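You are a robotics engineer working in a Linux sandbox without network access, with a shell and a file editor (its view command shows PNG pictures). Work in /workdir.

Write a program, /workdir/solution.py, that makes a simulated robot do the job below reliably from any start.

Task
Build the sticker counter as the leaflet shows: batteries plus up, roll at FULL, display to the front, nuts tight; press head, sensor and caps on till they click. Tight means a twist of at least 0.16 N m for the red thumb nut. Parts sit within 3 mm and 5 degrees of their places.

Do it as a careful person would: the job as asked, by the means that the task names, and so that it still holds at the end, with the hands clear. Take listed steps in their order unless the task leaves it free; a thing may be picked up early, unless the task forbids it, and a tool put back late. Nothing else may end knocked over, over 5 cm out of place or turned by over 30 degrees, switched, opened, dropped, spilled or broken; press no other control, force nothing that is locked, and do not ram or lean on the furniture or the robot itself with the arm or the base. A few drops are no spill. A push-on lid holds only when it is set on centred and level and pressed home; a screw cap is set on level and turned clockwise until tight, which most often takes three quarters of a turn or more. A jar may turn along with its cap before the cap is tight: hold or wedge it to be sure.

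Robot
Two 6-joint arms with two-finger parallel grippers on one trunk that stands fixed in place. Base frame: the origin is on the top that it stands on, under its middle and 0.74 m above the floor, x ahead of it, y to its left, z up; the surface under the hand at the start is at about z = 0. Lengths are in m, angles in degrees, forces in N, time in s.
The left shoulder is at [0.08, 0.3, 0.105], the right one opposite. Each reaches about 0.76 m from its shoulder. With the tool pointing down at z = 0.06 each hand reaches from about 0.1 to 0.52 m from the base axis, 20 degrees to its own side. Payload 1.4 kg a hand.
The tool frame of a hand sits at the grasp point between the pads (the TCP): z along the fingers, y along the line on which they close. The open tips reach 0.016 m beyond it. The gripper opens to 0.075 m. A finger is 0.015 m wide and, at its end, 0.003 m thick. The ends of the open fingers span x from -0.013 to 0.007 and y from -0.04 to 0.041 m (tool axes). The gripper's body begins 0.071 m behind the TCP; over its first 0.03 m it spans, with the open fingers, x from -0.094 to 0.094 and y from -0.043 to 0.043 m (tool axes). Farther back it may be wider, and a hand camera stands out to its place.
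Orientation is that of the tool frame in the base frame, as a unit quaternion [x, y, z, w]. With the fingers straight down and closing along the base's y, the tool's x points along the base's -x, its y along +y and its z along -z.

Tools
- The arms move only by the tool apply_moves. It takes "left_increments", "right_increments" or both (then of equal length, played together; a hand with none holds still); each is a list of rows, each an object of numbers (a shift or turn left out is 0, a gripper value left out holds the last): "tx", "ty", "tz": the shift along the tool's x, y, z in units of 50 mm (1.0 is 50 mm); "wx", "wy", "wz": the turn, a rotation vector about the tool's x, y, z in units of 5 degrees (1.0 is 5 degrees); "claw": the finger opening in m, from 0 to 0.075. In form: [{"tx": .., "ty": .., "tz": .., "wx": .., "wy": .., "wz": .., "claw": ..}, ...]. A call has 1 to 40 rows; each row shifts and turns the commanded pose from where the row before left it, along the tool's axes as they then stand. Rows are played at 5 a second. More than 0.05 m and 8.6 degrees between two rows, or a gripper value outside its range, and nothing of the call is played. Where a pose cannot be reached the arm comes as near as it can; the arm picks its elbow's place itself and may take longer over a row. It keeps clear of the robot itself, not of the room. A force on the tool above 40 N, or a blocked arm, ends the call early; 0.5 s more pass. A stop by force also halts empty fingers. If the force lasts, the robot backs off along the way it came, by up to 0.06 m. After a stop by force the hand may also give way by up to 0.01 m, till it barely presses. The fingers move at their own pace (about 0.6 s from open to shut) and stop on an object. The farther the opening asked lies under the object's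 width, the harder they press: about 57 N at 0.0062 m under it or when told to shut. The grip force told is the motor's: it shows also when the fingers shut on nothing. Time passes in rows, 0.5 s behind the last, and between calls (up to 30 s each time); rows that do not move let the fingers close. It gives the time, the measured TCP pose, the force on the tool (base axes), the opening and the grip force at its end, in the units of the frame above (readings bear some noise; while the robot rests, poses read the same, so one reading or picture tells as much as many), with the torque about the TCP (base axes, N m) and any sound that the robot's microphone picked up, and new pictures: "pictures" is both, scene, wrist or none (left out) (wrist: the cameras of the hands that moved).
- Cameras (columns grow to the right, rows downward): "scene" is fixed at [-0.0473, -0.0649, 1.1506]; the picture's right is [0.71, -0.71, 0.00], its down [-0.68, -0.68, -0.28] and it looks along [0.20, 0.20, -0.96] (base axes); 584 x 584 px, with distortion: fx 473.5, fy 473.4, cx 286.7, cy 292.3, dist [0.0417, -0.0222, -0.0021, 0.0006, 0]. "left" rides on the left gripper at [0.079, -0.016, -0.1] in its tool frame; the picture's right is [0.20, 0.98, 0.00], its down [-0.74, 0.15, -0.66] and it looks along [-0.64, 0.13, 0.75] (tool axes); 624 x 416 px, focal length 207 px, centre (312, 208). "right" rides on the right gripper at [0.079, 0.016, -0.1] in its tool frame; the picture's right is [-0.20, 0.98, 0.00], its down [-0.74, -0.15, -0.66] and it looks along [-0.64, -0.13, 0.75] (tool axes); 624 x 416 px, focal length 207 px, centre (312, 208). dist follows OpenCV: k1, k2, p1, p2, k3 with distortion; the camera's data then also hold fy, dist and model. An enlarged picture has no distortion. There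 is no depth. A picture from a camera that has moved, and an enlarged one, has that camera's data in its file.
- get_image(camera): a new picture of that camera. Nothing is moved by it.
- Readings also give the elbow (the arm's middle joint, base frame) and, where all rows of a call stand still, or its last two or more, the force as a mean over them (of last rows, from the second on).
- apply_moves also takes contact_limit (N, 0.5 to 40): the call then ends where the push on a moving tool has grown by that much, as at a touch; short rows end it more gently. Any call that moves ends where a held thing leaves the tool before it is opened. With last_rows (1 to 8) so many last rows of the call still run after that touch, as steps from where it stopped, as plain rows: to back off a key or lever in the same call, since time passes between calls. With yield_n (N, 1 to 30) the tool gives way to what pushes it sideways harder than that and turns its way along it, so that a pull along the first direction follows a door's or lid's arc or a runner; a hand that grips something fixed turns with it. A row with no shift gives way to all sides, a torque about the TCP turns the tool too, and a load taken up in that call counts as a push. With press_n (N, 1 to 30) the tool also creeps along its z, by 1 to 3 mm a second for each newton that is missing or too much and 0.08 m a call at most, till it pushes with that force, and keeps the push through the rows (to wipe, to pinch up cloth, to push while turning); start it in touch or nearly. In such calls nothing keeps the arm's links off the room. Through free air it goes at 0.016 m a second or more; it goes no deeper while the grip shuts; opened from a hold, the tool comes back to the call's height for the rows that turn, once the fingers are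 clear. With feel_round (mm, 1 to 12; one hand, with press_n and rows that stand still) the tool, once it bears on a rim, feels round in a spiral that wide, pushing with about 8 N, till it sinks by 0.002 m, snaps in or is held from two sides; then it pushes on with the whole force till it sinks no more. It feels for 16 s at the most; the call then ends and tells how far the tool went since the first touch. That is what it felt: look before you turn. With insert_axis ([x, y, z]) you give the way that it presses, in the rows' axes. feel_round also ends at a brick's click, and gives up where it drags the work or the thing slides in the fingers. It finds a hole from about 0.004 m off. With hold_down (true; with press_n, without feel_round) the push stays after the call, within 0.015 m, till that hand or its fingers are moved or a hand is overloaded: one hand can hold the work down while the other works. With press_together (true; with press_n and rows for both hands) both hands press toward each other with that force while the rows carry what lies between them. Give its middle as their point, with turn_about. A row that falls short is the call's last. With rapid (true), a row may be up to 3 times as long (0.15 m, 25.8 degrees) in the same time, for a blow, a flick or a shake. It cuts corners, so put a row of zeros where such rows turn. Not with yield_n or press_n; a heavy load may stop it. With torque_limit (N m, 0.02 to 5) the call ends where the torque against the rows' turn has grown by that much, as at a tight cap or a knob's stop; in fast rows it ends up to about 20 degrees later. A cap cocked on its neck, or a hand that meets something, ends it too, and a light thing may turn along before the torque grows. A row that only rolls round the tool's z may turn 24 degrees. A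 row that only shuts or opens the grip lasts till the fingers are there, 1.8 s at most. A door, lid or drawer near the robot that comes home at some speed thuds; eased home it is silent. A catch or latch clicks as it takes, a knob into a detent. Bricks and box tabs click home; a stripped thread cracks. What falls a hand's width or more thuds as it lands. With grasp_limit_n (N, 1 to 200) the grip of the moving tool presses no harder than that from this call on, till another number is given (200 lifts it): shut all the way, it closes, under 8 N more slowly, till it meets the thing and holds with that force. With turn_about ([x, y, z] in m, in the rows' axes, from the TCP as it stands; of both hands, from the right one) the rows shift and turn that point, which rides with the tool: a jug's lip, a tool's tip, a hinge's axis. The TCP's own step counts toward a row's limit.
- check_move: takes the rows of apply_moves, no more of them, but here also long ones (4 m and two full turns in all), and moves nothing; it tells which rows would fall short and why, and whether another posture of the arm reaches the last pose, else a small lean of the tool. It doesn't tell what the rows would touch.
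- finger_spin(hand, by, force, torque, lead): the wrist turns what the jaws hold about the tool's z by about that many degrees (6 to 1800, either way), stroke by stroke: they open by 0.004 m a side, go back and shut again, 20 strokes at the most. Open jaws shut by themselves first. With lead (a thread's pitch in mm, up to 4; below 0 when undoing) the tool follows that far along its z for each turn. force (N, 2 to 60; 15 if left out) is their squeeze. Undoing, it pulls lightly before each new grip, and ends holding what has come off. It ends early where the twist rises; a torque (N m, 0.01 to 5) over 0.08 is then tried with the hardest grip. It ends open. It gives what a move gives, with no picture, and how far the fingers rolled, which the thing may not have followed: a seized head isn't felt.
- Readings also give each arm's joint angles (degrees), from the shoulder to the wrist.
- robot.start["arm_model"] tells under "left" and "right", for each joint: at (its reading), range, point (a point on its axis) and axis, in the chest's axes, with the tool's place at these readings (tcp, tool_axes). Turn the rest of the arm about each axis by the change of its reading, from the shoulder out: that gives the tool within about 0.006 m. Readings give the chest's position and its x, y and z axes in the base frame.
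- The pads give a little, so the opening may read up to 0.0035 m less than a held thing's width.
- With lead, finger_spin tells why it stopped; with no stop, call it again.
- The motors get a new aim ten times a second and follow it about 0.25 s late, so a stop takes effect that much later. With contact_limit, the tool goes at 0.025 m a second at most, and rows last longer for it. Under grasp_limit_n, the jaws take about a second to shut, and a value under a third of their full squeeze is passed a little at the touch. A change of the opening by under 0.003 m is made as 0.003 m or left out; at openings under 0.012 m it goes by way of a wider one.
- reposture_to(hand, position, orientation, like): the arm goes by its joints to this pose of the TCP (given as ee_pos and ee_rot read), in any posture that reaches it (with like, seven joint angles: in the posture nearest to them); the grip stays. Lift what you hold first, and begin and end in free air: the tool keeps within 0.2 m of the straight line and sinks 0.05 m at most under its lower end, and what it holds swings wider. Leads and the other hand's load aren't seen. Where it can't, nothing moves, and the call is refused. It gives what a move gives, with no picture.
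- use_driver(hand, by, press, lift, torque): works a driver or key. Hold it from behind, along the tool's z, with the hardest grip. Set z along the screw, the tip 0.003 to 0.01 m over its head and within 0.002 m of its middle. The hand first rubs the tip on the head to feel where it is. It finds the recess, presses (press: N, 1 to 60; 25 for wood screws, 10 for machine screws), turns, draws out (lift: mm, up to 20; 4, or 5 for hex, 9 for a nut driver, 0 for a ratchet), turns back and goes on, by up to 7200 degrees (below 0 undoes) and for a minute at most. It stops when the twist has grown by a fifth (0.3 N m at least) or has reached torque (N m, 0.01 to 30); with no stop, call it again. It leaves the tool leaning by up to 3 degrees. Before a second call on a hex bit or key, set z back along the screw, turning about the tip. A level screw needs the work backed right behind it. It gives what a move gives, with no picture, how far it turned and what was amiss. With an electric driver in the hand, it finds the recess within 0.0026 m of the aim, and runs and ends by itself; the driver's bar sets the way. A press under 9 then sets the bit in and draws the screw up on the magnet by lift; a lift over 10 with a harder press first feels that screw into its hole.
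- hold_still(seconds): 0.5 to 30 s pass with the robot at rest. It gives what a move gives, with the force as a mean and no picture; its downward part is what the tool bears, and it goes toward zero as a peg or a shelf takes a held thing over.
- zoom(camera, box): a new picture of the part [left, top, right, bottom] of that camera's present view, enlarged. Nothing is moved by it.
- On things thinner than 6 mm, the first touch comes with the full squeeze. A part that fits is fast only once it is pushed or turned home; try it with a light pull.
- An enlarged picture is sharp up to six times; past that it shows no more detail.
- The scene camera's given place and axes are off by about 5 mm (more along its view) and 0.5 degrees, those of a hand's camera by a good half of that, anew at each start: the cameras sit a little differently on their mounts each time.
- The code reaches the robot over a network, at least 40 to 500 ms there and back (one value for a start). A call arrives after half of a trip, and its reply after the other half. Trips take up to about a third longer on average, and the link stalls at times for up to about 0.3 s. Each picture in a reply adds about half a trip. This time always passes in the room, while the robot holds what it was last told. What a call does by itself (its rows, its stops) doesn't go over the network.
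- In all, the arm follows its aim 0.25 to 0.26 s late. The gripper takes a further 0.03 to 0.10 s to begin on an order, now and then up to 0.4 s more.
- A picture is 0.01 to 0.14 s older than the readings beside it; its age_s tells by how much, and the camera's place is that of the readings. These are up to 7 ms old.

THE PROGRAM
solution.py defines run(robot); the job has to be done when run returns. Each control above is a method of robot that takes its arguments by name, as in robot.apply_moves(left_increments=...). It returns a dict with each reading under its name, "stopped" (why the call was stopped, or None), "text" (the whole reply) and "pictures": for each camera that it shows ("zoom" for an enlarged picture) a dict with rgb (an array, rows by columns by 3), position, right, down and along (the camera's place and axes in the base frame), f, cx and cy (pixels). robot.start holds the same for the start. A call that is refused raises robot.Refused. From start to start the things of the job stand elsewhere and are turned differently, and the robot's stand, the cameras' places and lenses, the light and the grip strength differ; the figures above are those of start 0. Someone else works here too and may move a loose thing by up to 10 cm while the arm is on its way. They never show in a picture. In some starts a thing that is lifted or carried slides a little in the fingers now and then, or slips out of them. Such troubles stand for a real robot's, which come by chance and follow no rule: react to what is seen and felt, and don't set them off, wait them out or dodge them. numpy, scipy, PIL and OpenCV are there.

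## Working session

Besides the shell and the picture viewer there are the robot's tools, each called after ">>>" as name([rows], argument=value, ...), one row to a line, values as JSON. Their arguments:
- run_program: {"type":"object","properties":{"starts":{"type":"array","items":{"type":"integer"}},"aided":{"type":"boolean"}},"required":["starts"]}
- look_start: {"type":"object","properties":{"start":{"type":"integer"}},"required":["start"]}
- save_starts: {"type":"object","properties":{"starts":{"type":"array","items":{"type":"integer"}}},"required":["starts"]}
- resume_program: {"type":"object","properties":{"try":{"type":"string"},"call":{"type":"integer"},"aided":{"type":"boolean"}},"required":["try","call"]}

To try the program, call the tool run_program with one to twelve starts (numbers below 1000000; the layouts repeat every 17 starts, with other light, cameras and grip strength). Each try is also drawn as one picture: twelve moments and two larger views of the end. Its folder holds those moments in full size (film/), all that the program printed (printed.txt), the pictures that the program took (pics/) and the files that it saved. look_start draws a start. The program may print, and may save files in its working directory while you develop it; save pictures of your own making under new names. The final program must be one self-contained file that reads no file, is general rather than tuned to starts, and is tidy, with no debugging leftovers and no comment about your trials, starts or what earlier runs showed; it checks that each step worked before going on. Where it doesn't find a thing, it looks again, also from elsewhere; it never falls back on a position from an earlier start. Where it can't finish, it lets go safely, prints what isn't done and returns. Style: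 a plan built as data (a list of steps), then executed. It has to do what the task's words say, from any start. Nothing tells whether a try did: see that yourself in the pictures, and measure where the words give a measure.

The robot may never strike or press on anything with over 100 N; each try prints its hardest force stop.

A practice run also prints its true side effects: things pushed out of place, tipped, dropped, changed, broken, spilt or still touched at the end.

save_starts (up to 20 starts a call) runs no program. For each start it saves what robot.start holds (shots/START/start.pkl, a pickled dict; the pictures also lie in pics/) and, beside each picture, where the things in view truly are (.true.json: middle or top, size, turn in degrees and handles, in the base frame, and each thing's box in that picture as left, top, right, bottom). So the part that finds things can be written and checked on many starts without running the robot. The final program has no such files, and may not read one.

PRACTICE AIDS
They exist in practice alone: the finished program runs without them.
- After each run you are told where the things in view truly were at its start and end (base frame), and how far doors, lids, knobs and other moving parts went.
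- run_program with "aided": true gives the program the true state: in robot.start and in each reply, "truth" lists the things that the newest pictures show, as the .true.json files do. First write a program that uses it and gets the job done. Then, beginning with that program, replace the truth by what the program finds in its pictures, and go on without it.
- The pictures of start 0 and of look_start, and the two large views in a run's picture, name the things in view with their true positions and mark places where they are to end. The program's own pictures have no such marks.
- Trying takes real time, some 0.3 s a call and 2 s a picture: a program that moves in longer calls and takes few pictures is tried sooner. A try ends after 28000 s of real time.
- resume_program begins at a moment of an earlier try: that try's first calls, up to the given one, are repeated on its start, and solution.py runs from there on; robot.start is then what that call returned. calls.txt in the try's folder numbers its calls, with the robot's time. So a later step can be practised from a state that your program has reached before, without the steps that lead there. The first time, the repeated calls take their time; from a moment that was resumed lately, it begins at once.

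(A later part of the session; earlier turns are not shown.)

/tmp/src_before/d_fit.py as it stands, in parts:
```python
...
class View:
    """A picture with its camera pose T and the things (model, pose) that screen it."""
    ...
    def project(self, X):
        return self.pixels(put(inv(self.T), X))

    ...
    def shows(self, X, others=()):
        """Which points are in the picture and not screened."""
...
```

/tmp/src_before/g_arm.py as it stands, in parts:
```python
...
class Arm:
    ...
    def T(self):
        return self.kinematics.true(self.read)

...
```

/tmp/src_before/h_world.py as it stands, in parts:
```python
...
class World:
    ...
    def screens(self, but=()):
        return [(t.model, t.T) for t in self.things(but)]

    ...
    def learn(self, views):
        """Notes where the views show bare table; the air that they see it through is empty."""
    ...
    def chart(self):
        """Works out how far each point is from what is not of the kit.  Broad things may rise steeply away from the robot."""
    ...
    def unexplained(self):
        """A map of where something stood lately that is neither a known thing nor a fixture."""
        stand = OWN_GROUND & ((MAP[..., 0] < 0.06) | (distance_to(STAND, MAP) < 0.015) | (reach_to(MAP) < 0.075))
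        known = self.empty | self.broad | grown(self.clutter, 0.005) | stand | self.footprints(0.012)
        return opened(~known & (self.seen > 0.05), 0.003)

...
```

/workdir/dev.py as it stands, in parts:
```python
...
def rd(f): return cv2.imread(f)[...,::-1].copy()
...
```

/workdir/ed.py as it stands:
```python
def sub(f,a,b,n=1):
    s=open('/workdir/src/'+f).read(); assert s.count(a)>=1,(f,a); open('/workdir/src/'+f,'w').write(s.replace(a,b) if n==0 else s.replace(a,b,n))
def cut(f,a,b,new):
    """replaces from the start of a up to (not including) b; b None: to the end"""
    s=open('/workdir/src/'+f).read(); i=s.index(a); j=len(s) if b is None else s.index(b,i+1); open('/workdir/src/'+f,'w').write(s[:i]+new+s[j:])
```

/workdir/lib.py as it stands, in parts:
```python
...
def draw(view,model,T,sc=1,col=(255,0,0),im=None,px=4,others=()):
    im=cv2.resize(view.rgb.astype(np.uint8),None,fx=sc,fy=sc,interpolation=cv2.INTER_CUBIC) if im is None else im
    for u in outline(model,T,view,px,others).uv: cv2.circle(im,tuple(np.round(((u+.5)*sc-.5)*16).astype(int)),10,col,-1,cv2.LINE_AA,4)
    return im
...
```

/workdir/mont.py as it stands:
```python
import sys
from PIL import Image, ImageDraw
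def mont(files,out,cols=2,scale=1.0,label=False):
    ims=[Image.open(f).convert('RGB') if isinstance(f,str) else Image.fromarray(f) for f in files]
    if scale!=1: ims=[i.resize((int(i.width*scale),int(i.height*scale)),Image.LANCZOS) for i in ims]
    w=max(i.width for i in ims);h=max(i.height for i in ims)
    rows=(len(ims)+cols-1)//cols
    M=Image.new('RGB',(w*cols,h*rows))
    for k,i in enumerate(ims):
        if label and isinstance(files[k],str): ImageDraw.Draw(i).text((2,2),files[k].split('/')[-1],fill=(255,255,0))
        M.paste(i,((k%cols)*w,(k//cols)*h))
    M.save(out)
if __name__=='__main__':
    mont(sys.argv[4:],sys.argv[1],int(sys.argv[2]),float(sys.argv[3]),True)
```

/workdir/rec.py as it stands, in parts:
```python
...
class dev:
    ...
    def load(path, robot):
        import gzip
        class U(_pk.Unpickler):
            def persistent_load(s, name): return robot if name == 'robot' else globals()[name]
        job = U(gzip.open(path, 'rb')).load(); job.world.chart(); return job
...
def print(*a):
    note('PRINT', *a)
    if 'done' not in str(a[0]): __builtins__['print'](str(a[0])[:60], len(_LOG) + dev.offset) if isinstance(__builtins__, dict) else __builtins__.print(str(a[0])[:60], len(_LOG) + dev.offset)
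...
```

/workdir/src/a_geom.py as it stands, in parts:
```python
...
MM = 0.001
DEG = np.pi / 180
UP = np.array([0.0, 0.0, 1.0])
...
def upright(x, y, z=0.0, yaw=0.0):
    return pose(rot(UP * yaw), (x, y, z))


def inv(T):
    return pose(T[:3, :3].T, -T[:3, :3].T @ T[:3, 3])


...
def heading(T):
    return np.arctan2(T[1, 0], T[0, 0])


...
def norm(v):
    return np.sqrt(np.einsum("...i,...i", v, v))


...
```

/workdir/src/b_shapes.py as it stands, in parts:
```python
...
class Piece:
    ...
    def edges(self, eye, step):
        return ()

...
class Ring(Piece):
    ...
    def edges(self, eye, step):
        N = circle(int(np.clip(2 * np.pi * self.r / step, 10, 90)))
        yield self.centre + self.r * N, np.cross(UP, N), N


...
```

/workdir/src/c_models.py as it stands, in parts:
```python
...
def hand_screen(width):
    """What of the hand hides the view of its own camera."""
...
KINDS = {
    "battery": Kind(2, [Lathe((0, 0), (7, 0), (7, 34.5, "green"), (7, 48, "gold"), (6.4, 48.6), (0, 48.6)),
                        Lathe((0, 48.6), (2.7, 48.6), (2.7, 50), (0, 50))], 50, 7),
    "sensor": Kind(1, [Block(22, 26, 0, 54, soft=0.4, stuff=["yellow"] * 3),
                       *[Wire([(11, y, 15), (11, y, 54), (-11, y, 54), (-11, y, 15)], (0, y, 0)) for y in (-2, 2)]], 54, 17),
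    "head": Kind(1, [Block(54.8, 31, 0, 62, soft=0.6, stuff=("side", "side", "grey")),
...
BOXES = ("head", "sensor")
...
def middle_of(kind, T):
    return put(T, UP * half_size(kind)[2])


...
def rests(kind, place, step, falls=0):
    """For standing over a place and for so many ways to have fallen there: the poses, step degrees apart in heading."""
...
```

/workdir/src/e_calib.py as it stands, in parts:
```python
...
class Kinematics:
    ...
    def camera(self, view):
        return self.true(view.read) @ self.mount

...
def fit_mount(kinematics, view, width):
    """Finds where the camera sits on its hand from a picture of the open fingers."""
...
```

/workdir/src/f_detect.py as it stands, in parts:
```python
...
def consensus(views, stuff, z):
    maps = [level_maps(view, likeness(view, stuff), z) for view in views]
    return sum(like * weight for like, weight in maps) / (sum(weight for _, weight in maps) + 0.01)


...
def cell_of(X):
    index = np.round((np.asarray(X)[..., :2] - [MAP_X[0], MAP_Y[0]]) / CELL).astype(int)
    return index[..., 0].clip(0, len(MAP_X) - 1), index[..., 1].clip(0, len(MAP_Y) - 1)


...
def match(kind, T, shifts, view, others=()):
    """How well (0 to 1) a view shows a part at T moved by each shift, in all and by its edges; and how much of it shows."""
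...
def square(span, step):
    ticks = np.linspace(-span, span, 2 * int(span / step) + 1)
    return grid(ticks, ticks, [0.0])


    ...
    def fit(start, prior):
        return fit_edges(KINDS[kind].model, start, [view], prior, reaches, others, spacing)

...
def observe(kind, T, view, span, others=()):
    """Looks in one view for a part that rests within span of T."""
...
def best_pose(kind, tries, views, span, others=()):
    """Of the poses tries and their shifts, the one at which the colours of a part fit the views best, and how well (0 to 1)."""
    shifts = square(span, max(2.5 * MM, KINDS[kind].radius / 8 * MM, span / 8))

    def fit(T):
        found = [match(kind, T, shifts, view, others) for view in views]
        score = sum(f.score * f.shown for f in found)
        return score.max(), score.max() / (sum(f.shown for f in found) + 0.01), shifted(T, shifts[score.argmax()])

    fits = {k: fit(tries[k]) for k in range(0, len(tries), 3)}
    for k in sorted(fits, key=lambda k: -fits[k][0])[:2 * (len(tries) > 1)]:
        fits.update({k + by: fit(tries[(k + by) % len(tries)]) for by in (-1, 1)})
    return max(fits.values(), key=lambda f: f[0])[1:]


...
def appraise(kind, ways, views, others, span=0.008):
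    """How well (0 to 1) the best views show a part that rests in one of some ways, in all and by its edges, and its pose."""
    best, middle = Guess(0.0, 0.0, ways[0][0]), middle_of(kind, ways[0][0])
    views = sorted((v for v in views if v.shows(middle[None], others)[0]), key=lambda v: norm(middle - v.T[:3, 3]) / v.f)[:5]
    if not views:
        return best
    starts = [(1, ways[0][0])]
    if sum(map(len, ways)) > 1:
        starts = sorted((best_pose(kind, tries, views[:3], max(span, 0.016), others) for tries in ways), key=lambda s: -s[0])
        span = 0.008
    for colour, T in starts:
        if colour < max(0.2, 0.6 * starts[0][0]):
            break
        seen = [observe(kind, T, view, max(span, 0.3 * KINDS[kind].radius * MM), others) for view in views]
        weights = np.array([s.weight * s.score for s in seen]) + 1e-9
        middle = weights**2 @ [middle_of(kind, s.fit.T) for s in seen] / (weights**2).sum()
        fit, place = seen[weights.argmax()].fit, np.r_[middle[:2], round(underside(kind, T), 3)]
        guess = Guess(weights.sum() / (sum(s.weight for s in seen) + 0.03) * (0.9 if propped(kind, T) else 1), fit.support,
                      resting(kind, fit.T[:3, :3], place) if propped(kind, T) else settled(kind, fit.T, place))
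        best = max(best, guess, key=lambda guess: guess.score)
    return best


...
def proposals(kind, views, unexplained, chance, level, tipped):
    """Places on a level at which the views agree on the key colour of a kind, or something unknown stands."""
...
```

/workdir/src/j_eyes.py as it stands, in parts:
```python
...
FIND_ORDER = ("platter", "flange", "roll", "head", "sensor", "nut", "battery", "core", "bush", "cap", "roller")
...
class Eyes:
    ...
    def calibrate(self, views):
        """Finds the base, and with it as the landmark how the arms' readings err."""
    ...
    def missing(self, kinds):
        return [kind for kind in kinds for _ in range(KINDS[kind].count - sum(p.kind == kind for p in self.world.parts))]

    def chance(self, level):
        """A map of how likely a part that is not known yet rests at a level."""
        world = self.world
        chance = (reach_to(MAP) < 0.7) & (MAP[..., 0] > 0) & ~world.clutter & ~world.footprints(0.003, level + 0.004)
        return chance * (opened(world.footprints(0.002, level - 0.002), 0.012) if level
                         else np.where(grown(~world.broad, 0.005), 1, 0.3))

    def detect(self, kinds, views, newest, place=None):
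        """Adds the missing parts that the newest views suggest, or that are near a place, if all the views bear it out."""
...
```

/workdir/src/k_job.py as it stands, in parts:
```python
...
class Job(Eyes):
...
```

```bash
cd /workdir && sed -n 1,110p src/g_arm.py; grep -n "def picture" -A32 src/g_arm.py; cat dev.py | head -60; ls runs/028_start80/pics | head -50 | tr '\n' ' '
```

```text
# ---------------------------------------------------------------- the arms

ROW_NAMES = ("wx", "wy", "wz", "tx", "ty", "tz")
ROW_UNITS = np.repeat([5 * DEG, 50 * MM], 3)
STIFFNESS = 2300.0  # N/m, of the arm against a push from below
PLAY = 18 * MM      # how much wider than a part the fingers come to it
RELEASE = 10 * MM   # and how much wider they leave it, or come to one that is hemmed in


class Setback(Exception):
    """A step did not go as meant."""


class Awkward(Setback):
    """An arm can't do it the way that was planned; nothing has been disturbed."""


class DeadEnd(Setback):
    """A part is not found, or no way to take it."""


class PartMoved(Setback):
    """A part is not seen where it stood."""


class BaseMoved(Setback):
    """The base is not seen where it stood."""


def line(start, end, step):
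    """Poses from start to end that lie at most step (and 7 degrees) apart."""
    turn, shift = untwist(inv(start) @ end)[:3], end[:3, 3] - start[:3, 3]
    n = int(max(norm(shift) / step, norm(turn) / (7 * DEG))) + 1
    return [shifted(start @ pose(rot(turn * k / n)), shift * k / n) for k in range(1, n + 1)]


class Arm:
    """An arm with its gripper and camera.  It reads and aims in its own measure; all else is true."""

    def __init__(self, robot, side):
        self.robot, self.side, self.load, self.sounds = robot, side, None, ""
        self.take(robot.start)
        self.aim = self.read
        self.shut, self.way_in = False, self.read[:3, 3]
        self.lens, self.white = View(robot.start["pictures"][side]), None
        self.kinematics = Kinematics(side, inv(self.read) @ self.lens.T)

    def call(self, control, **arguments):
        try:
            reply = getattr(self.robot, control)(**arguments)
        except self.robot.Refused as refusal:
            raise Setback(f"the robot refused: {refusal}") from None
        self.sounds += reply.get("heard") or ""
        if reply.get('heard'): note('    heard', reply['heard'])
        return reply

    def take(self, reply):
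        side = self.side
        self.read = pose(Rotation.from_quat(reply[f"{side}_ee_rot"]).as_matrix(), reply[f"{side}_ee_pos"])
        self.width, self.force = reply[f"{side}_width"], np.array(reply[f"{side}_ft_force"])
        self.twist = reply[f"{side}_moment"][2]
        self.stopped, self.short = reply.get("stopped") or "", "out of reach" in reply.get("text", "")

    def holds(self):
        return self.load is not None and abs(self.width - self.load.width) < 4 * MM and "left the tool" not in self.stopped

    @property
    def T(self):
        return self.kinematics.true(self.read)

    def aim_for(self, T):
        return forward(self.side, self.kinematics.joints_for(T))

    def play(self, aims, claw=None, rest=0, **options):
        """Moves through the aims and then rests for some rows; tells whether it got through."""
        steps = [untwist(inv(a) @ b) for a, b in zip([self.aim, *aims], aims)] + [np.zeros(6)] * rest
        if not np.isfinite(steps).all():
            raise Setback("a pose is out of reach")
        rows = [dict(zip(ROW_NAMES, (step / ROW_UNITS).tolist())) for step in steps]
        if claw is not None:
            rows[0]["claw"], self.shut = float(np.clip(claw, 0, 0.075)), claw <= 0
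        for k in range(0, len(rows), 40):
            self.take(self.call("apply_moves", **{f"{self.side}_increments": rows[k:k + 40]}, **options))
            if self.stopped:
                break
        start, self.aim = self.aim, [self.aim, *aims][-1]
        if "row's line" in self.stopped:
            way = unit((self.aim - start)[:3, 3])
            self.aim = shifted(self.aim, way * (way @ (self.read - self.aim)[:3, 3]))
        elif self.stopped or "press_n" in options:
            self.aim = shifted(self.read, -UP * self.force[2] / STIFFNESS)
            note('   ', self.side, {k: v for k, v in options.items() if k != 'insert_axis'}, self.stopped, 'F', self.force)
        if self.load is not None and not self.holds():
            raise Setback(f"the {self.load.kind} slipped out of the fingers")
        return not self.stopped

    def follow(self, joints, step, **options):
        """Moves freely through a close run of joint angles."""
        aims, poses = [self.aim], forward(self.side, joints)
        for T, after in itertools.zip_longest(poses, poses[1:]):
            if after is None or len(line(aims[-1], after, step)) > 1:
                aims += line(aims[-1], T, step)
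        done = self.play(aims[1:], **options)
        self.recentre()
        return done

    def recentre(self):
        """In free air the hand rests near its aim; that keeps track of the aim."""
        lag = untwist(inv(self.aim) @ self.read)
176:    def picture(self, around=None):
177-        """A view of the hand's camera: the whole one, or one enlarged around some points."""
178-        if around is None:
179-            reply = self.call("get_image", camera=self.side)
180-        else:
181-            uv, whole = self.lens.pixels(put(inv(self.T @ self.kinematics.mount), around)), self.lens.size
182-            size = whole * np.clip((np.ptp(uv, axis=0) / whole).max(), 1 / 6, 0.95)
183-            corner = np.clip((uv.min(0) + uv.max(0) - size) / 2, 0, whole - size)
184-            reply = self.call("zoom", camera=self.side, box=np.r_[corner, corner + size].astype(int).tolist())
185-        view = View(next(iter(reply["pictures"].values())))
186-        view.arm, view.read, view.T = self, self.read, self.T @ self.kinematics.mount
187-        view.screens, view.enlarged = [(hand_screen(self.width), inv(self.kinematics.mount))], around is not None
188-        return view
import pickle,glob,os,json,numpy as np,cv2
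np.set_printoptions(precision=2,suppress=True,linewidth=200)
def rd(f): return cv2.imread(f)[...,::-1].copy()
def load(d,pics=True):
    """start, calls of a recorded try, with the pictures put back"""
    start,log=pickle.load(open(d+'/rec.pkl','rb'))
    files=sorted(glob.glob(d+'/pics/*.png'),key=lambda f:int(os.path.basename(f).split('_')[0]))
    first=[f for f in files if os.path.basename(f).startswith('000')];files=[f for f in files if f not in first]
    for c,p in start.get('pictures',{}).items():
        if os.path.exists(f'{d}/pics/000_{c}.png'): p['file']=f'{d}/pics/000_{c}.png';p['rgb']=rd(p['file'])
    n=sum(len(r.get('pictures',{})) for _,_,r in log if isinstance(r,dict));files=files[len(files)-n:] if n else []
    for name,kw,r in log:
        if isinstance(r,dict):
            for c,p in r.get('pictures',{}).items():
                f=next(f for f in files if f.endswith(c+'.png'));files.remove(f);p['file']=f
                if pics: p['rgb']=rd(f)
    return start,log
class Replay:
    class Refused(Exception): pass
    class End(BaseException): pass
    def __init__(s,d,stop=None): s.start,s.log=load(d,False);s.i=0;s.stop=stop or len(s.log)
    def __getattr__(s,name):
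        def call(**kw):
            if s.i>=s.stop: raise s.End()
            n,k,r=s.log[s.i];s.i+=1
            if n!=name: raise s.End(f'call {s.i}: {n} recorded, {name} asked')
            if isinstance(r,str): raise s.Refused(r)
            r=dict(r);r['pictures']={c:dict(p,rgb=rd(p['file'])) for c,p in r.get('pictures',{}).items()}
            return r
        return call
def truth(s):
    a={}
    for c in ['scene','left','right']:
        for x in json.load(open(f'/workdir/shots/{s%17}/pics/000_{c}.true.json'))['things']: a[(x['name'],tuple(x['centre']))]=x
    return list(a.values())
000_left.json 000_left.png 000_right.json 000_right.png 000_scene.json 000_scene.png 003_zoom.json 003_zoom.png 007_zoom.json 007_zoom.png 011_left.json 011_left.png 013_left.json 013_left.png 016_left.json 016_left.png 018_left.json 018_left.png 021_left.json 021_left.png 023_left.json 023_left.png 026_left.json 026_left.png 028_left.json 028_left.png 032_right.json 032_right.png 035_right.json 035_right.png 037_right.json 037_right.png 040_right.json 040_right.png 042_right.json 042_right.png 045_right.json 045_right.png 047_right.json 047_right.png 050_right.json 050_right.png 053_right.json 053_right.png 054_zoom.json 054_zoom.png 058_left.json 058_left.png 059_zoom.json 059_zoom.png 
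```

>>> save_starts(starts=[61,62,63,64,65,66,67,68,69,70,71,72])

```text
shots/61: start.pkl, pics/000_scene.true.json, pics/000_right.true.json, pics/000_left.true.json
shots/62: start.pkl, pics/000_scene.true.json, pics/000_right.true.json, pics/000_left.true.json
shots/63: start.pkl, pics/000_scene.true.json, pics/000_right.true.json, pics/000_left.true.json
shots/64: start.pkl, pics/000_scene.true.json, pics/000_right.true.json, pics/000_left.true.json
shots/65: start.pkl, pics/000_scene.true.json, pics/000_right.true.json, pics/000_left.true.json
shots/66: start.pkl, pics/000_scene.true.json, pics/000_right.true.json, pics/000_left.true.json
shots/67: start.pkl, pics/000_scene.true.json, pics/000_right.true.json, pics/000_left.true.json
shots/68: start.pkl, pics/000_scene.true.json, pics/000_right.true.json, pics/000_left.true.json
shots/69: start.pkl, pics/000_scene.true.json, pics/000_right.true.json, pics/000_left.true.json
shots/70: start.pkl, pics/000_scene.true.json, pics/000_right.true.json, pics/000_left.true.json
shots/71: start.pkl, pics/000_scene.true.json, pics/000_right.true.json, pics/000_left.true.json
shots/72: start.pkl, pics/000_scene.true.json, pics/000_right.true.json, pics/000_left.true.json
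```

>>> save_starts(starts=[73,74,75,76,77,78,79,80,81,82,83,84])

```text
shots/73: start.pkl, pics/000_scene.true.json, pics/000_right.true.json, pics/000_left.true.json
shots/74: start.pkl, pics/000_scene.true.json, pics/000_right.true.json, pics/000_left.true.json
shots/75: start.pkl, pics/000_scene.true.json, pics/000_right.true.json, pics/000_left.true.json
shots/76: start.pkl, pics/000_scene.true.json, pics/000_right.true.json, pics/000_left.true.json
shots/77: start.pkl, pics/000_scene.true.json, pics/000_right.true.json, pics/000_left.true.json
shots/78: start.pkl, pics/000_scene.true.json, pics/000_right.true.json, pics/000_left.true.json
shots/79: start.pkl, pics/000_scene.true.json, pics/000_right.true.json, pics/000_left.true.json
shots/80: start.pkl, pics/000_scene.true.json, pics/000_right.true.json, pics/000_left.true.json
shots/81: start.pkl, pics/000_scene.true.json, pics/000_right.true.json, pics/000_left.true.json
shots/82: start.pkl, pics/000_scene.true.json, pics/000_right.true.json, pics/000_left.true.json
shots/83: start.pkl, pics/000_scene.true.json, pics/000_right.true.json, pics/000_left.true.json
shots/84: start.pkl, pics/000_scene.true.json, pics/000_right.true.json, pics/000_left.true.json
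```

```bash
cd /workdir && cat > t7.py <<'E'
# the first detection of the survey, from the pictures of a tidy run
import sys,time,types
import lib
from lib import *
N=[];lib.note=lambda *a:N.append(a)
def setup(s):
    cache='/tmp/sv%s.pkl'%s
    d=glob.glob('runs/02[68]_start%s'%s)[0];st=pickle.load(open('shots/%s/start.pkl'%s,'rb'))
    job=Job(types.SimpleNamespace(start=st));A={a.side:a for a in job.arms}
    files=sorted(glob.glob(d+'/pics/*.json'),key=lambda f:int(f.split('/')[-1].split('_')[0]))[3:]
    def view(f,a,w):
        v=View(dict(json.load(open(f)),rgb=rd(f[:-5]+'.png')));v.arm=a;v.read=v.T@inv(a.kinematics.told_mount);v.T=a.kinematics.camera(v)
        v.screens=[(hand_screen(w),inv(a.kinematics.mount))];v.enlarged='zoom' in f;v.file=f;return v
    k=0;best={}
    while 'zoom' in files[k]:
        a=A['left' if json.load(open(files[k]))['position'][1]>0 else 'right'];v=view(files[k],a,.075);v.screens=[]
        best[a]=max(best.get(a,(0,0)),(fit_mount(a.kinematics,v,.075),a.kinematics.mount),key=lambda b:b[0]);k+=1
    for a in best: a.kinematics.mount=best[a][1]
    views=[]
    while 'zoom' not in files[k] and 'zoom' not in files[k+1]:
        views.append(view(files[k],A[files[k].split('_')[-1][:-5]],0));k+=1
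    if len(views)<16 and 'zoom' not in files[k]: pass
    job.calibrate(views);job.world.learn(views);job.world.chart()
    return job,views
if __name__=='__main__':
  for s in sys.argv[1:]:
    t=time.process_time();job,views=setup(s);t1=time.process_time();job.detect(FIND_ORDER,views,views)
    low={k:sorted(round(float(p.score),2) for p in job.world.parts if p.kind==k) for k in FIND_ORDER}
    print(s,len(views),'cpu %.0f+%.0f'%(t1-t,time.process_time()-t1),'missing',job.missing(FIND_ORDER),' '.join('%s %.2f'%(k[:4],v[0]) for k,v in low.items() if v and (v[0]<.66 or k in BOXES)),[round(heading(p.T)/DEG)%180 for p in job.world.parts if p.kind in BOXES],flush=True)
E
export OMP_NUM_THREADS=1 OPENBLAS_NUM_THREADS=1
(python3 t7.py 80 $(seq 61 71) > /tmp/a0.txt 2>&1 &); python3 t7.py $(seq 72 79) $(seq 81 84) > /tmp/b0.txt 2>&1; sleep 15; cat /tmp/a0.txt /tmp/b0.txt
```

```text
80 16 cpu 10+33 missing ['head'] sens 0.69 nut 0.55 core 0.63 [71]
61 16 cpu 11+26 missing [] head 0.80 sens 0.71 nut 0.63 batt 0.60 roll 0.60 [41, 27]
62 16 cpu 11+22 missing ['roller'] head 0.71 sens 0.77 nut 0.64 [25, 178]
63 16 cpu 10+40 missing [] head 0.40 sens 0.76 nut 0.54 core 0.63 [173, 70]
64 15 cpu 10+20 missing [] head 0.78 sens 0.73 [90, 59]
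65 16 cpu 10+19 missing [] head 0.83 sens 0.90 nut 0.65 roll 0.65 [71, 108]
66 16 cpu 11+32 missing ['roller'] head 0.59 sens 0.86 nut 0.63 [163, 74]
67 16 cpu 8+19 missing [] head 0.64 sens 0.83 nut 0.45 [117, 81]
68 15 cpu 9+19 missing [] roll 0.63 head 0.85 sens 0.79 [20, 62]
69 15 cpu 9+34 missing [] head 0.80 sens 0.67 [36, 89]
70 16 cpu 9+22 missing [] head 0.75 sens 0.80 roll 0.56 [28, 147]
72 15 cpu 9+18 missing [] head 0.81 sens 0.72 nut 0.62 [95, 164]
73 15 cpu 9+19 missing [] head 0.66 sens 0.83 nut 0.65 [91, 85]
74 15 cpu 10+22 missing [] roll 0.65 head 0.72 sens 0.67 [95, 146]
75 16 cpu 9+33 missing [] head 0.55 sens 0.79 nut 0.63 [100, 143]
76 16 cpu 11+32 missing ['roller'] head 0.58 sens 0.76 nut 0.64 roll 0.40 [43, 19]
77 15 cpu 10+38 missing [] head 0.76 sens 0.53 nut 0.63 [136, 2]
78 16 cpu 11+18 missing [] head 0.68 sens 0.68 nut 0.62 batt 0.64 [40, 27]
79 16 cpu 10+23 missing ['roller'] head 0.72 sens 0.78 nut 0.62 roll 0.61 [25, 177]
81 15 cpu 9+19 missing [] head 0.75 sens 0.73 [90, 59]
82 16 cpu 10+18 missing [] head 0.89 sens 0.89 nut 0.65 [71, 109]
83 16 cpu 10+20 missing [] head 0.74 sens 0.86 nut 0.63 roll 0.54 [163, 72]
84 16 cpu 9+23 missing [] head 0.70 sens 0.83 nut 0.44 [116, 81]
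```

```bash
cd /workdir && python3 - <<'E'
from ed import *
sub('f_detect.py','[:2 * (len(tries) > 1)]:','[:4 * (len(tries) > 1)]:')
E
cat > t8.py <<'E'
import sys
from t7 import *
rows=[]
for s,x,y,deg in [(80,491,-158.6,-14),(63,491,-158.6,-14)]:
    job,views=setup(str(s));w=job.world
    job.detect(FIND_ORDER[:3],views,views)
    ch=job.chance(0.0);P=np.array([x,y,0])*MM
    print(s,'chance',ch[cell_of(P)],'unexpl',w.unexplained()[cell_of(P)])
    for k,spot in enumerate(proposals('head',views,w.unexplained(),ch,0.0,False)):
        if norm(spot-P)<.06:
            g=appraise('head',rests('head',spot,10,0),views,w.screens());print('  ',k,spot/MM,'%.2f %.2f'%g[:2],g.T[:3,3]/MM,heading(g.T)/DEG)
    T=upright(*P[:2],0,deg*DEG);middle=middle_of('head',T);ims=[]
    vs=sorted((v for v in views if v.shows(middle[None],w.screens())[0]),key=lambda v:norm(middle-v.T[:3,3])/v.f)[:5]
    for v in vs:
        o=observe('head',T,v,.0096,w.screens());m=match('head',o.fit.T,np.zeros((1,3)),v,w.screens())
        print('   view',v.file[-14:],'score %.2f w %.2f sup %.2f col %.2f e %.2f'%(o.score,o.weight,o.fit.support,m.score[0],m.edges[0]))
        u=v.project(middle);im=draw(v,KINDS['head'].model,o.fit.T,4,px=3);ims.append(up(cv2.getRectSubPix(im,(360,360),(float(u[0]*4),float(u[1]*4)))))
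    rows.append(np.hstack(ims+[0*ims[0]]*(5-len(ims))))
cv2.imwrite('v/a.png',np.uint8(255*(np.vstack(rows)[...,::-1]/255.)**.7))
E
OMP_NUM_THREADS=1 python3 t8.py
```

```text
80 chance 0.3 unexpl False
   1 [ 460. -150.    0.] 0.23 0.25 [ 469.18 -154.75    0.  ] -1.6687367546427843
   view 040_right.json score 0.63 w 0.43 sup 0.58 col 0.68 e 0.90
   view 047_right.json score 0.86 w 0.30 sup 0.62 col 0.88 e 0.87
   view 037_right.json score 0.72 w 0.30 sup 0.57 col 0.82 e 0.87
   view 050_right.json score 0.49 w 0.28 sup 0.57 col 0.45 e 0.90
   view /021_left.json score 0.80 w 0.21 sup 0.70 col 0.79 e 0.86
63 chance 0.3 unexpl False
   1 [ 462.5 -152.5    0. ] 0.40 0.53 [ 484.74 -153.8     0.  ] -7.101122232687475
   21 [ 505.  -117.5    0. ] 0.21 0.27 [ 481.44 -138.02    0.  ] 38.21948780759803
   view 038_right.json score 0.72 w 0.42 sup 0.65 col 0.70 e 0.91
   view 036_right.json score 0.80 w 0.29 sup 0.63 col 0.81 e 0.90
   view 046_right.json score 0.94 w 0.29 sup 0.67 col 0.94 e 0.90
   view 048_right.json score 0.60 w 0.28 sup 0.63 col 0.56 e 0.92
   view /020_left.json score 0.78 w 0.21 sup 0.65 col 0.78 e 0.84
```

View /workdir/v/a.png

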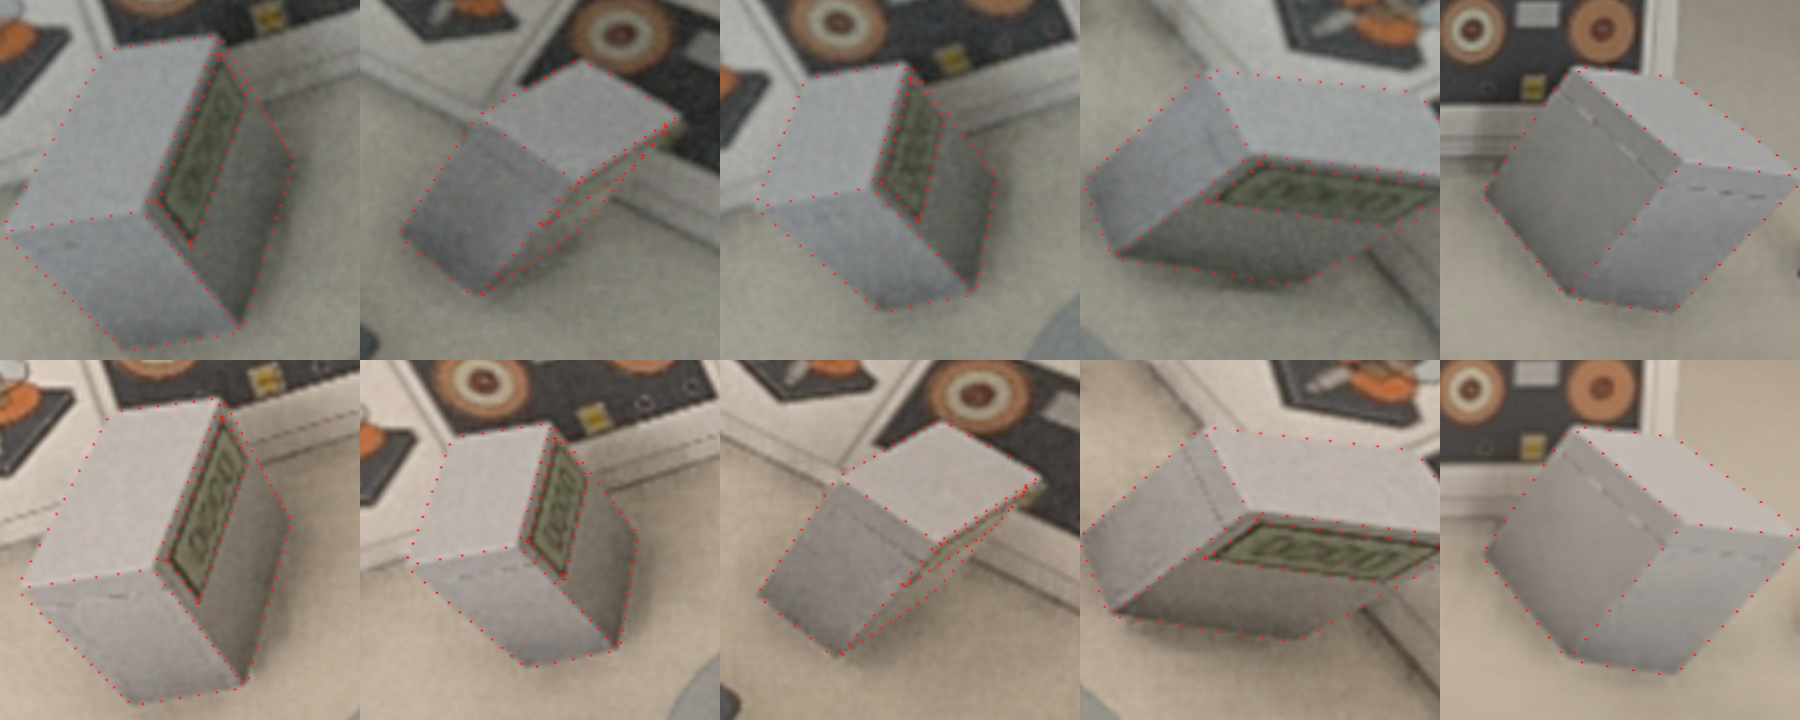

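```bash
cd /workdir && python3 - <<'E'
from ed import *
sub('f_detect.py','''        starts = sorted((best_pose(kind, tries, views[:3], max(span, 0.016), others) for tries in ways), key=lambda s: -s[0])
''','''        span = max(span, 0.016, KINDS[kind].radius * MM)
        starts = sorted((best_pose(kind, tries, views[:3], span, others) for tries in ways), key=lambda s: -s[0])
''')
E
export OMP_NUM_THREADS=1 OPENBLAS_NUM_THREADS=1
(python3 t7.py 80 $(seq 61 71) > /tmp/a1.txt 2>&1 &); python3 t7.py $(seq 72 79) $(seq 81 84) > /tmp/b1.txt 2>&1; sleep 30; cat /tmp/a1.txt /tmp/b1.txt
```

```text
80 16 cpu 10+54 missing ['head'] sens 0.66 nut 0.55 core 0.63 [71]
61 16 cpu 10+27 missing [] head 0.80 sens 0.71 nut 0.63 batt 0.60 roll 0.60 [41, 27]
62 16 cpu 12+24 missing ['roller'] head 0.71 sens 0.77 nut 0.64 [25, 178]
63 16 cpu 10+30 missing [] head 0.68 sens 0.78 nut 0.54 core 0.63 [166, 71]
64 15 cpu 9+21 missing [] head 0.78 sens 0.74 [90, 60]
65 16 cpu 10+22 missing [] head 0.83 sens 0.91 nut 0.65 roll 0.65 [71, 108]
66 16 cpu 11+26 missing ['roller'] head 0.67 sens 0.86 nut 0.63 [163, 74]
67 16 cpu 9+24 missing [] head 0.64 sens 0.83 nut 0.45 [117, 81]
68 15 cpu 10+31 missing [] roll 0.63 head 0.85 sens 0.79 [20, 62]
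69 15 cpu 10+23 missing [] head 0.80 sens 0.66 [36, 89]
70 16 cpu 10+25 missing [] head 0.75 sens 0.79 roll 0.56 [28, 147]
71 16 cpu 10+24 missing [] head 0.82 sens 0.80 nut 0.63 [88, 21]
72 15 cpu 9+19 missing [] head 0.81 sens 0.72 nut 0.62 [95, 164]
73 15 cpu 9+21 missing [] head 0.66 sens 0.83 nut 0.65 [91, 85]
74 15 cpu 10+22 missing [] roll 0.65 head 0.72 sens 0.82 [95, 143]
75 16 cpu 8+52 missing [] head 0.57 sens 0.79 nut 0.63 [101, 143]
76 16 cpu 11+52 missing ['roller'] head 0.58 sens 0.75 nut 0.64 roll 0.40 [43, 19]
77 15 cpu 10+26 missing [] head 0.78 sens 0.77 nut 0.63 [135, 40]
78 16 cpu 11+21 missing [] head 0.68 sens 0.71 nut 0.62 batt 0.64 [40, 27]
79 16 cpu 11+27 missing ['roller'] head 0.72 sens 0.78 nut 0.62 roll 0.61 [25, 177]
81 15 cpu 10+22 missing [] head 0.75 sens 0.73 [90, 59]
82 16 cpu 9+22 missing [] head 0.89 sens 0.89 nut 0.65 [71, 109]
83 16 cpu 10+24 missing [] head 0.74 sens 0.86 nut 0.63 roll 0.54 [163, 72]
84 16 cpu 9+26 missing [] head 0.70 sens 0.83 nut 0.44 [116, 81]
```

```bash
cd /workdir && cat > t9.py <<'E'
import sys
from t7 import *
job,views=setup('80');w=job.world;P=np.array([491,-158.6,0])*MM
job.detect(FIND_ORDER[:3],views,views)
ch=job.chance(0.0);o=w.screens()
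for k,spot in enumerate(proposals('head',views,w.unexplained(),ch,0.0,False)):
    if norm(spot-P)<.06:
        g=appraise('head',rests('head',spot,10,0),views,o);print('  ',k,spot/MM,'%.2f %.2f'%g[:2],g.T[:3,3]/MM,heading(g.T)/DEG)
        middle=spot+UP*.031
        vs=sorted((v for v in views if v.shows(middle[None],o)[0]),key=lambda v:norm(middle-v.T[:3,3])/v.f)[:5];print([v.file[-14:] for v in vs])
        shifts=square(.032,.004)
        for T in rests('head',spot,10,0)[0][::2]:
            f=[match('head',T,shifts,v,o) for v in vs[:3]];sc=sum(x.score*x.shown for x in f);i=sc.argmax()
            print('%4.0f'%(heading(T)/DEG),'%.2f'%sc[i],shifts[i]/MM,['%.2f*%.2f'%(x.score[i],x.shown) for x in f])
votes=consensus(views,'grey',.062);i,j=cell_of(P)
cv2.imwrite('v/a.png',cv2.resize(np.uint8(255*np.hstack([m[i-30:i+30,j-30:j+30] for m in (votes,ch,w.broad*1.,w.bare*1.)]).clip(0,1)),None,fx=6,fy=6,interpolation=0))
E
OMP_NUM_THREADS=1 python3 t9.py
```

```text
   1 [ 460. -150.    0.] 0.23 0.25 [ 469.18 -154.75    0.  ] -1.6687367546427843
['042_right.json', '040_right.json', '047_right.json', '037_right.json', '050_right.json']
   0 1.91 [ 4. -4.  0.] ['0.73*0.86', '0.57*1.00', '0.72*1.00']
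  20 1.81 [-12.  -8.   0.] ['0.74*0.85', '0.62*1.00', '0.56*1.00']
  40 1.70 [ 4. -4.  0.] ['0.62*0.94', '0.59*1.00', '0.53*1.00']
  60 1.68 [16.  0.  0.] ['0.63*0.94', '0.50*1.00', '0.58*1.00']
  80 1.67 [16.  8.  0.] ['0.55*0.92', '0.56*1.00', '0.60*1.00']
 100 1.64 [ 16. -12.   0.] ['0.58*0.89', '0.53*1.00', '0.59*1.00']
 120 1.62 [16. -4.  0.] ['0.59*0.88', '0.49*1.00', '0.62*1.00']
 140 1.65 [12. -4.  0.] ['0.60*0.89', '0.51*1.00', '0.61*1.00']
 160 1.77 [24. -8.  0.] ['0.51*0.86', '0.53*1.00', '0.80*1.00']
 180 1.87 [ 0. -4.  0.] ['0.71*0.86', '0.56*1.00', '0.71*1.00']
-160 1.25 [ 0. -4.  0.] ['0.77*0.85', '0.59*1.00', '0.01*1.00']
-140 0.62 [ 4. -4.  0.] ['0.00*0.94', '0.61*1.00', '0.01*1.00']
-120 0.40 [ 28. -16.   0.] ['0.05*0.94', '0.20*1.00', '0.15*1.00']
-100 0.51 [24. -8.  0.] ['0.13*0.92', '0.24*1.00', '0.15*1.00']
 -80 0.61 [28. -4.  0.] ['0.17*0.89', '0.32*1.00', '0.13*1.00']
 -60 0.66 [24.  0.  0.] ['0.25*0.88', '0.31*1.00', '0.13*1.00']
 -40 0.81 [28. -8.  0.] ['0.25*0.89', '0.42*1.00', '0.18*1.00']
 -20 1.24 [28. -8.  0.] ['0.37*0.86', '0.60*1.00', '0.33*1.00']
```

View /workdir/v/a.png

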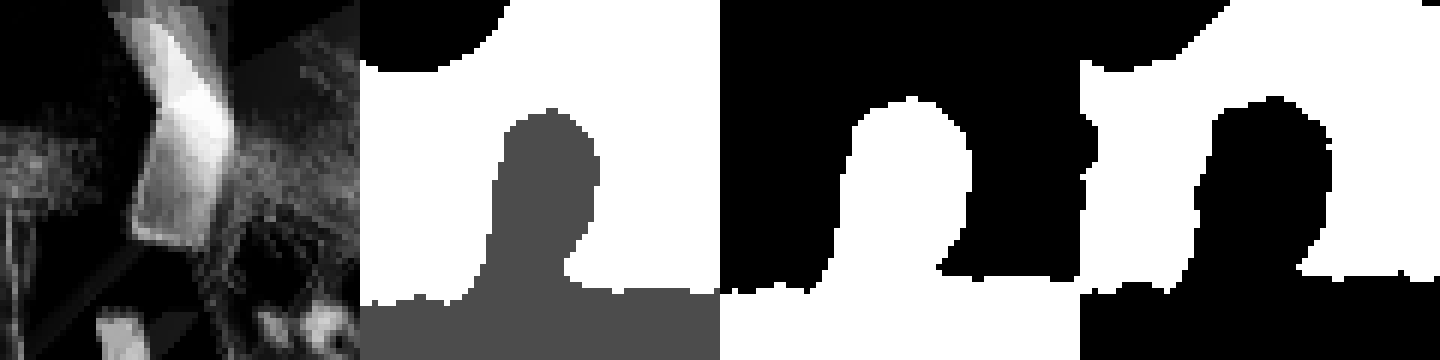

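```bash
cd /workdir && cat > t9.py <<'E'
import sys
from t7 import *
for s in ('80','63','75','76'):
  job,views=setup(s);w=job.world
  job.detect(FIND_ORDER[:3],views,views)
  ch=job.chance(0.0);o=w.screens()
  for k,spot in list(enumerate(proposals('head',views,w.unexplained(),ch,0.0,False)))[:3]:
        middle=spot+UP*.031
        vs=sorted((v for v in views if v.shows(middle[None],o)[0]),key=lambda v:norm(middle-v.T[:3,3])/v.f)[:5]
        for step in (.004,.0025):
          shifts=square(.032,step);R=rests('head',spot,10,0)[0]
          F=[[match('head',T,shifts,v,o) for v in vs[:3]] for T in R];out=[]
          for p in (0,1,2,3):
            S=np.array([sum(x.score*x.shown*x.edges**p for x in f) for f in F]);a,i=np.unravel_index(S.argmax(),S.shape)
            c=S[::3].max(1).argmax()*3
            out.append('p%d %.2f %4.0f(%d) %s'%(p,S.max(),heading(R[a])/DEG,c*10,((spot+shifts[i])[:2]/MM).round()))
          print(s,k,step,' | '.join(out),flush=True)
E
OMP_NUM_THREADS=1 python3 t9.py
```

```text
80 0 0.004 p0 1.36  140(330) [ 351. -223.] | p1 0.64  -20(330) [ 371. -199.] | p2 0.32  -20(330) [ 371. -199.] | p3 0.17  -20(330) [ 371. -199.]
80 0 0.0025 p0 1.39  -30(330) [ 358. -228.] | p1 0.65  150(150) [ 371. -196.] | p2 0.33  -30(330) [ 374. -196.] | p3 0.18  -30(330) [ 374. -196.]
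80 1 0.004 p0 1.91    0(0) [ 464. -154.] | p1 1.37  170(0) [ 488. -158.] | p2 1.04  170(180) [ 488. -158.] | p3 0.80  170(180) [ 488. -158.]
80 1 0.0025 p0 1.91  -10(0) [ 481. -155.] | p1 1.51  -10(180) [ 487. -155.] | p2 1.20  -10(180) [ 487. -155.] | p3 0.96  -10(180) [ 487. -155.]
80 2 0.004 p0 1.82   60(60) [505. 714.] | p1 1.34   60(60) [517. 734.] | p2 1.02   60(60) [517. 734.] | p3 0.77   60(60) [517. 734.]
80 2 0.0025 p0 1.83   60(60) [503. 713.] | p1 1.34   60(60) [517. 734.] | p2 1.02   60(60) [517. 734.] | p3 0.77   60(60) [517. 734.]
63 0 0.004 p0 1.35  110(330) [ 357. -218.] | p1 0.66  150(150) [ 373. -194.] | p2 0.33  150(150) [ 377. -230.] | p3 0.20  110(150) [ 377. -186.]
63 0 0.0025 p0 1.36  -30(330) [ 358. -228.] | p1 0.68  150(150) [ 371. -191.] | p2 0.36  150(150) [ 371. -191.] | p3 0.20  110(150) [ 377. -186.]
63 1 0.004 p0 2.03  170(180) [ 487. -157.] | p1 1.59  170(180) [ 487. -157.] | p2 1.25  170(180) [ 487. -157.] | p3 0.99  170(180) [ 487. -157.]
63 1 0.0025 p0 2.02  170(0) [ 487. -155.] | p1 1.61  170(180) [ 487. -155.] | p2 1.30  170(180) [ 487. -155.] | p3 1.05  170(180) [ 487. -155.]
63 2 0.004 p0 1.18  -20(330) [110. 327.] | p1 0.78  -20(330) [102. 331.] | p2 0.53  -20(330) [102. 331.] | p3 0.37  -20(330) [102. 331.]
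63 2 0.0025 p0 1.18  -20(330) [107. 327.] | p1 0.78  -20(330) [107. 330.] | p2 0.53  -20(330) [107. 330.] | p3 0.36  -20(330) [107. 330.]
75 0 0.004 p0 2.17  -80(90) [ 426. -367.] | p1 1.52  -80(90) [ 426. -363.] | p2 1.11  -80(90) [ 426. -363.] | p3 0.82  -80(270) [ 426. -363.]
75 0 0.0025 p0 2.24  -80(90) [ 426. -366.] | p1 1.65  -80(90) [ 426. -366.] | p2 1.22  -80(90) [ 426. -366.] | p3 0.91  -80(90) [ 426. -366.]
75 1 0.004 p0 1.30   90(90) [ 153. -118.] | p1 0.85 -150(210) [ 153. -122.] | p2 0.62   90(90) [153. -86.] | p3 0.45   90(90) [153. -86.]
75 1 0.0025 p0 1.30   90(90) [ 153. -118.] | p1 0.87 -150(210) [ 153. -123.] | p2 0.62 -150(210) [ 153. -123.] | p3 0.45   90(90) [153. -86.]
75 2 0.004 p0 1.42  140(150) [ 365. -202.] | p1 0.68  120(120) [ 369. -198.] | p2 0.37  120(120) [ 369. -198.] | p3 0.21  120(120) [ 369. -198.]
75 2 0.0025 p0 1.43  140(150) [ 363. -200.] | p1 0.73  140(120) [ 366. -200.] | p2 0.39  140(120) [ 366. -200.] | p3 0.21  140(120) [ 366. -200.]
76 0 0.004 p0 2.20   40(60) [ 494. -419.] | p1 1.50   40(60) [ 494. -419.] | p2 1.06   50(60) [ 494. -415.] | p3 0.76   50(60) [ 494. -415.]
76 0 0.0025 p0 2.22   50(60) [ 494. -416.] | p1 1.58   50(60) [ 494. -416.] | p2 1.13   50(60) [ 494. -416.] | p3 0.81   50(60) [ 494. -416.]
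76 1 0.004 p0 1.67   10(0) [ 361. -413.] | p1 0.85    0(0) [ 369. -413.] | p2 0.44    0(0) [ 369. -413.] | p3 0.23    0(0) [ 373. -413.]
76 1 0.0025 p0 1.70   10(0) [ 358. -414.] | p1 0.86   10(0) [ 350. -414.] | p2 0.44   10(0) [ 350. -414.] | p3 0.23   10(0) [ 350. -414.]
76 2 0.004 p0 1.31  -20(330) [113. 325.] | p1 0.92  -20(330) [105. 329.] | p2 0.66  -20(330) [105. 329.] | p3 0.48  -20(330) [105. 329.]
76 2 0.0025 p0 1.31  -20(330) [113. 325.] | p1 0.93  -20(330) [107. 328.] | p2 0.66  -20(330) [107. 328.] | p3 0.48  -20(330) [107. 328.]
```

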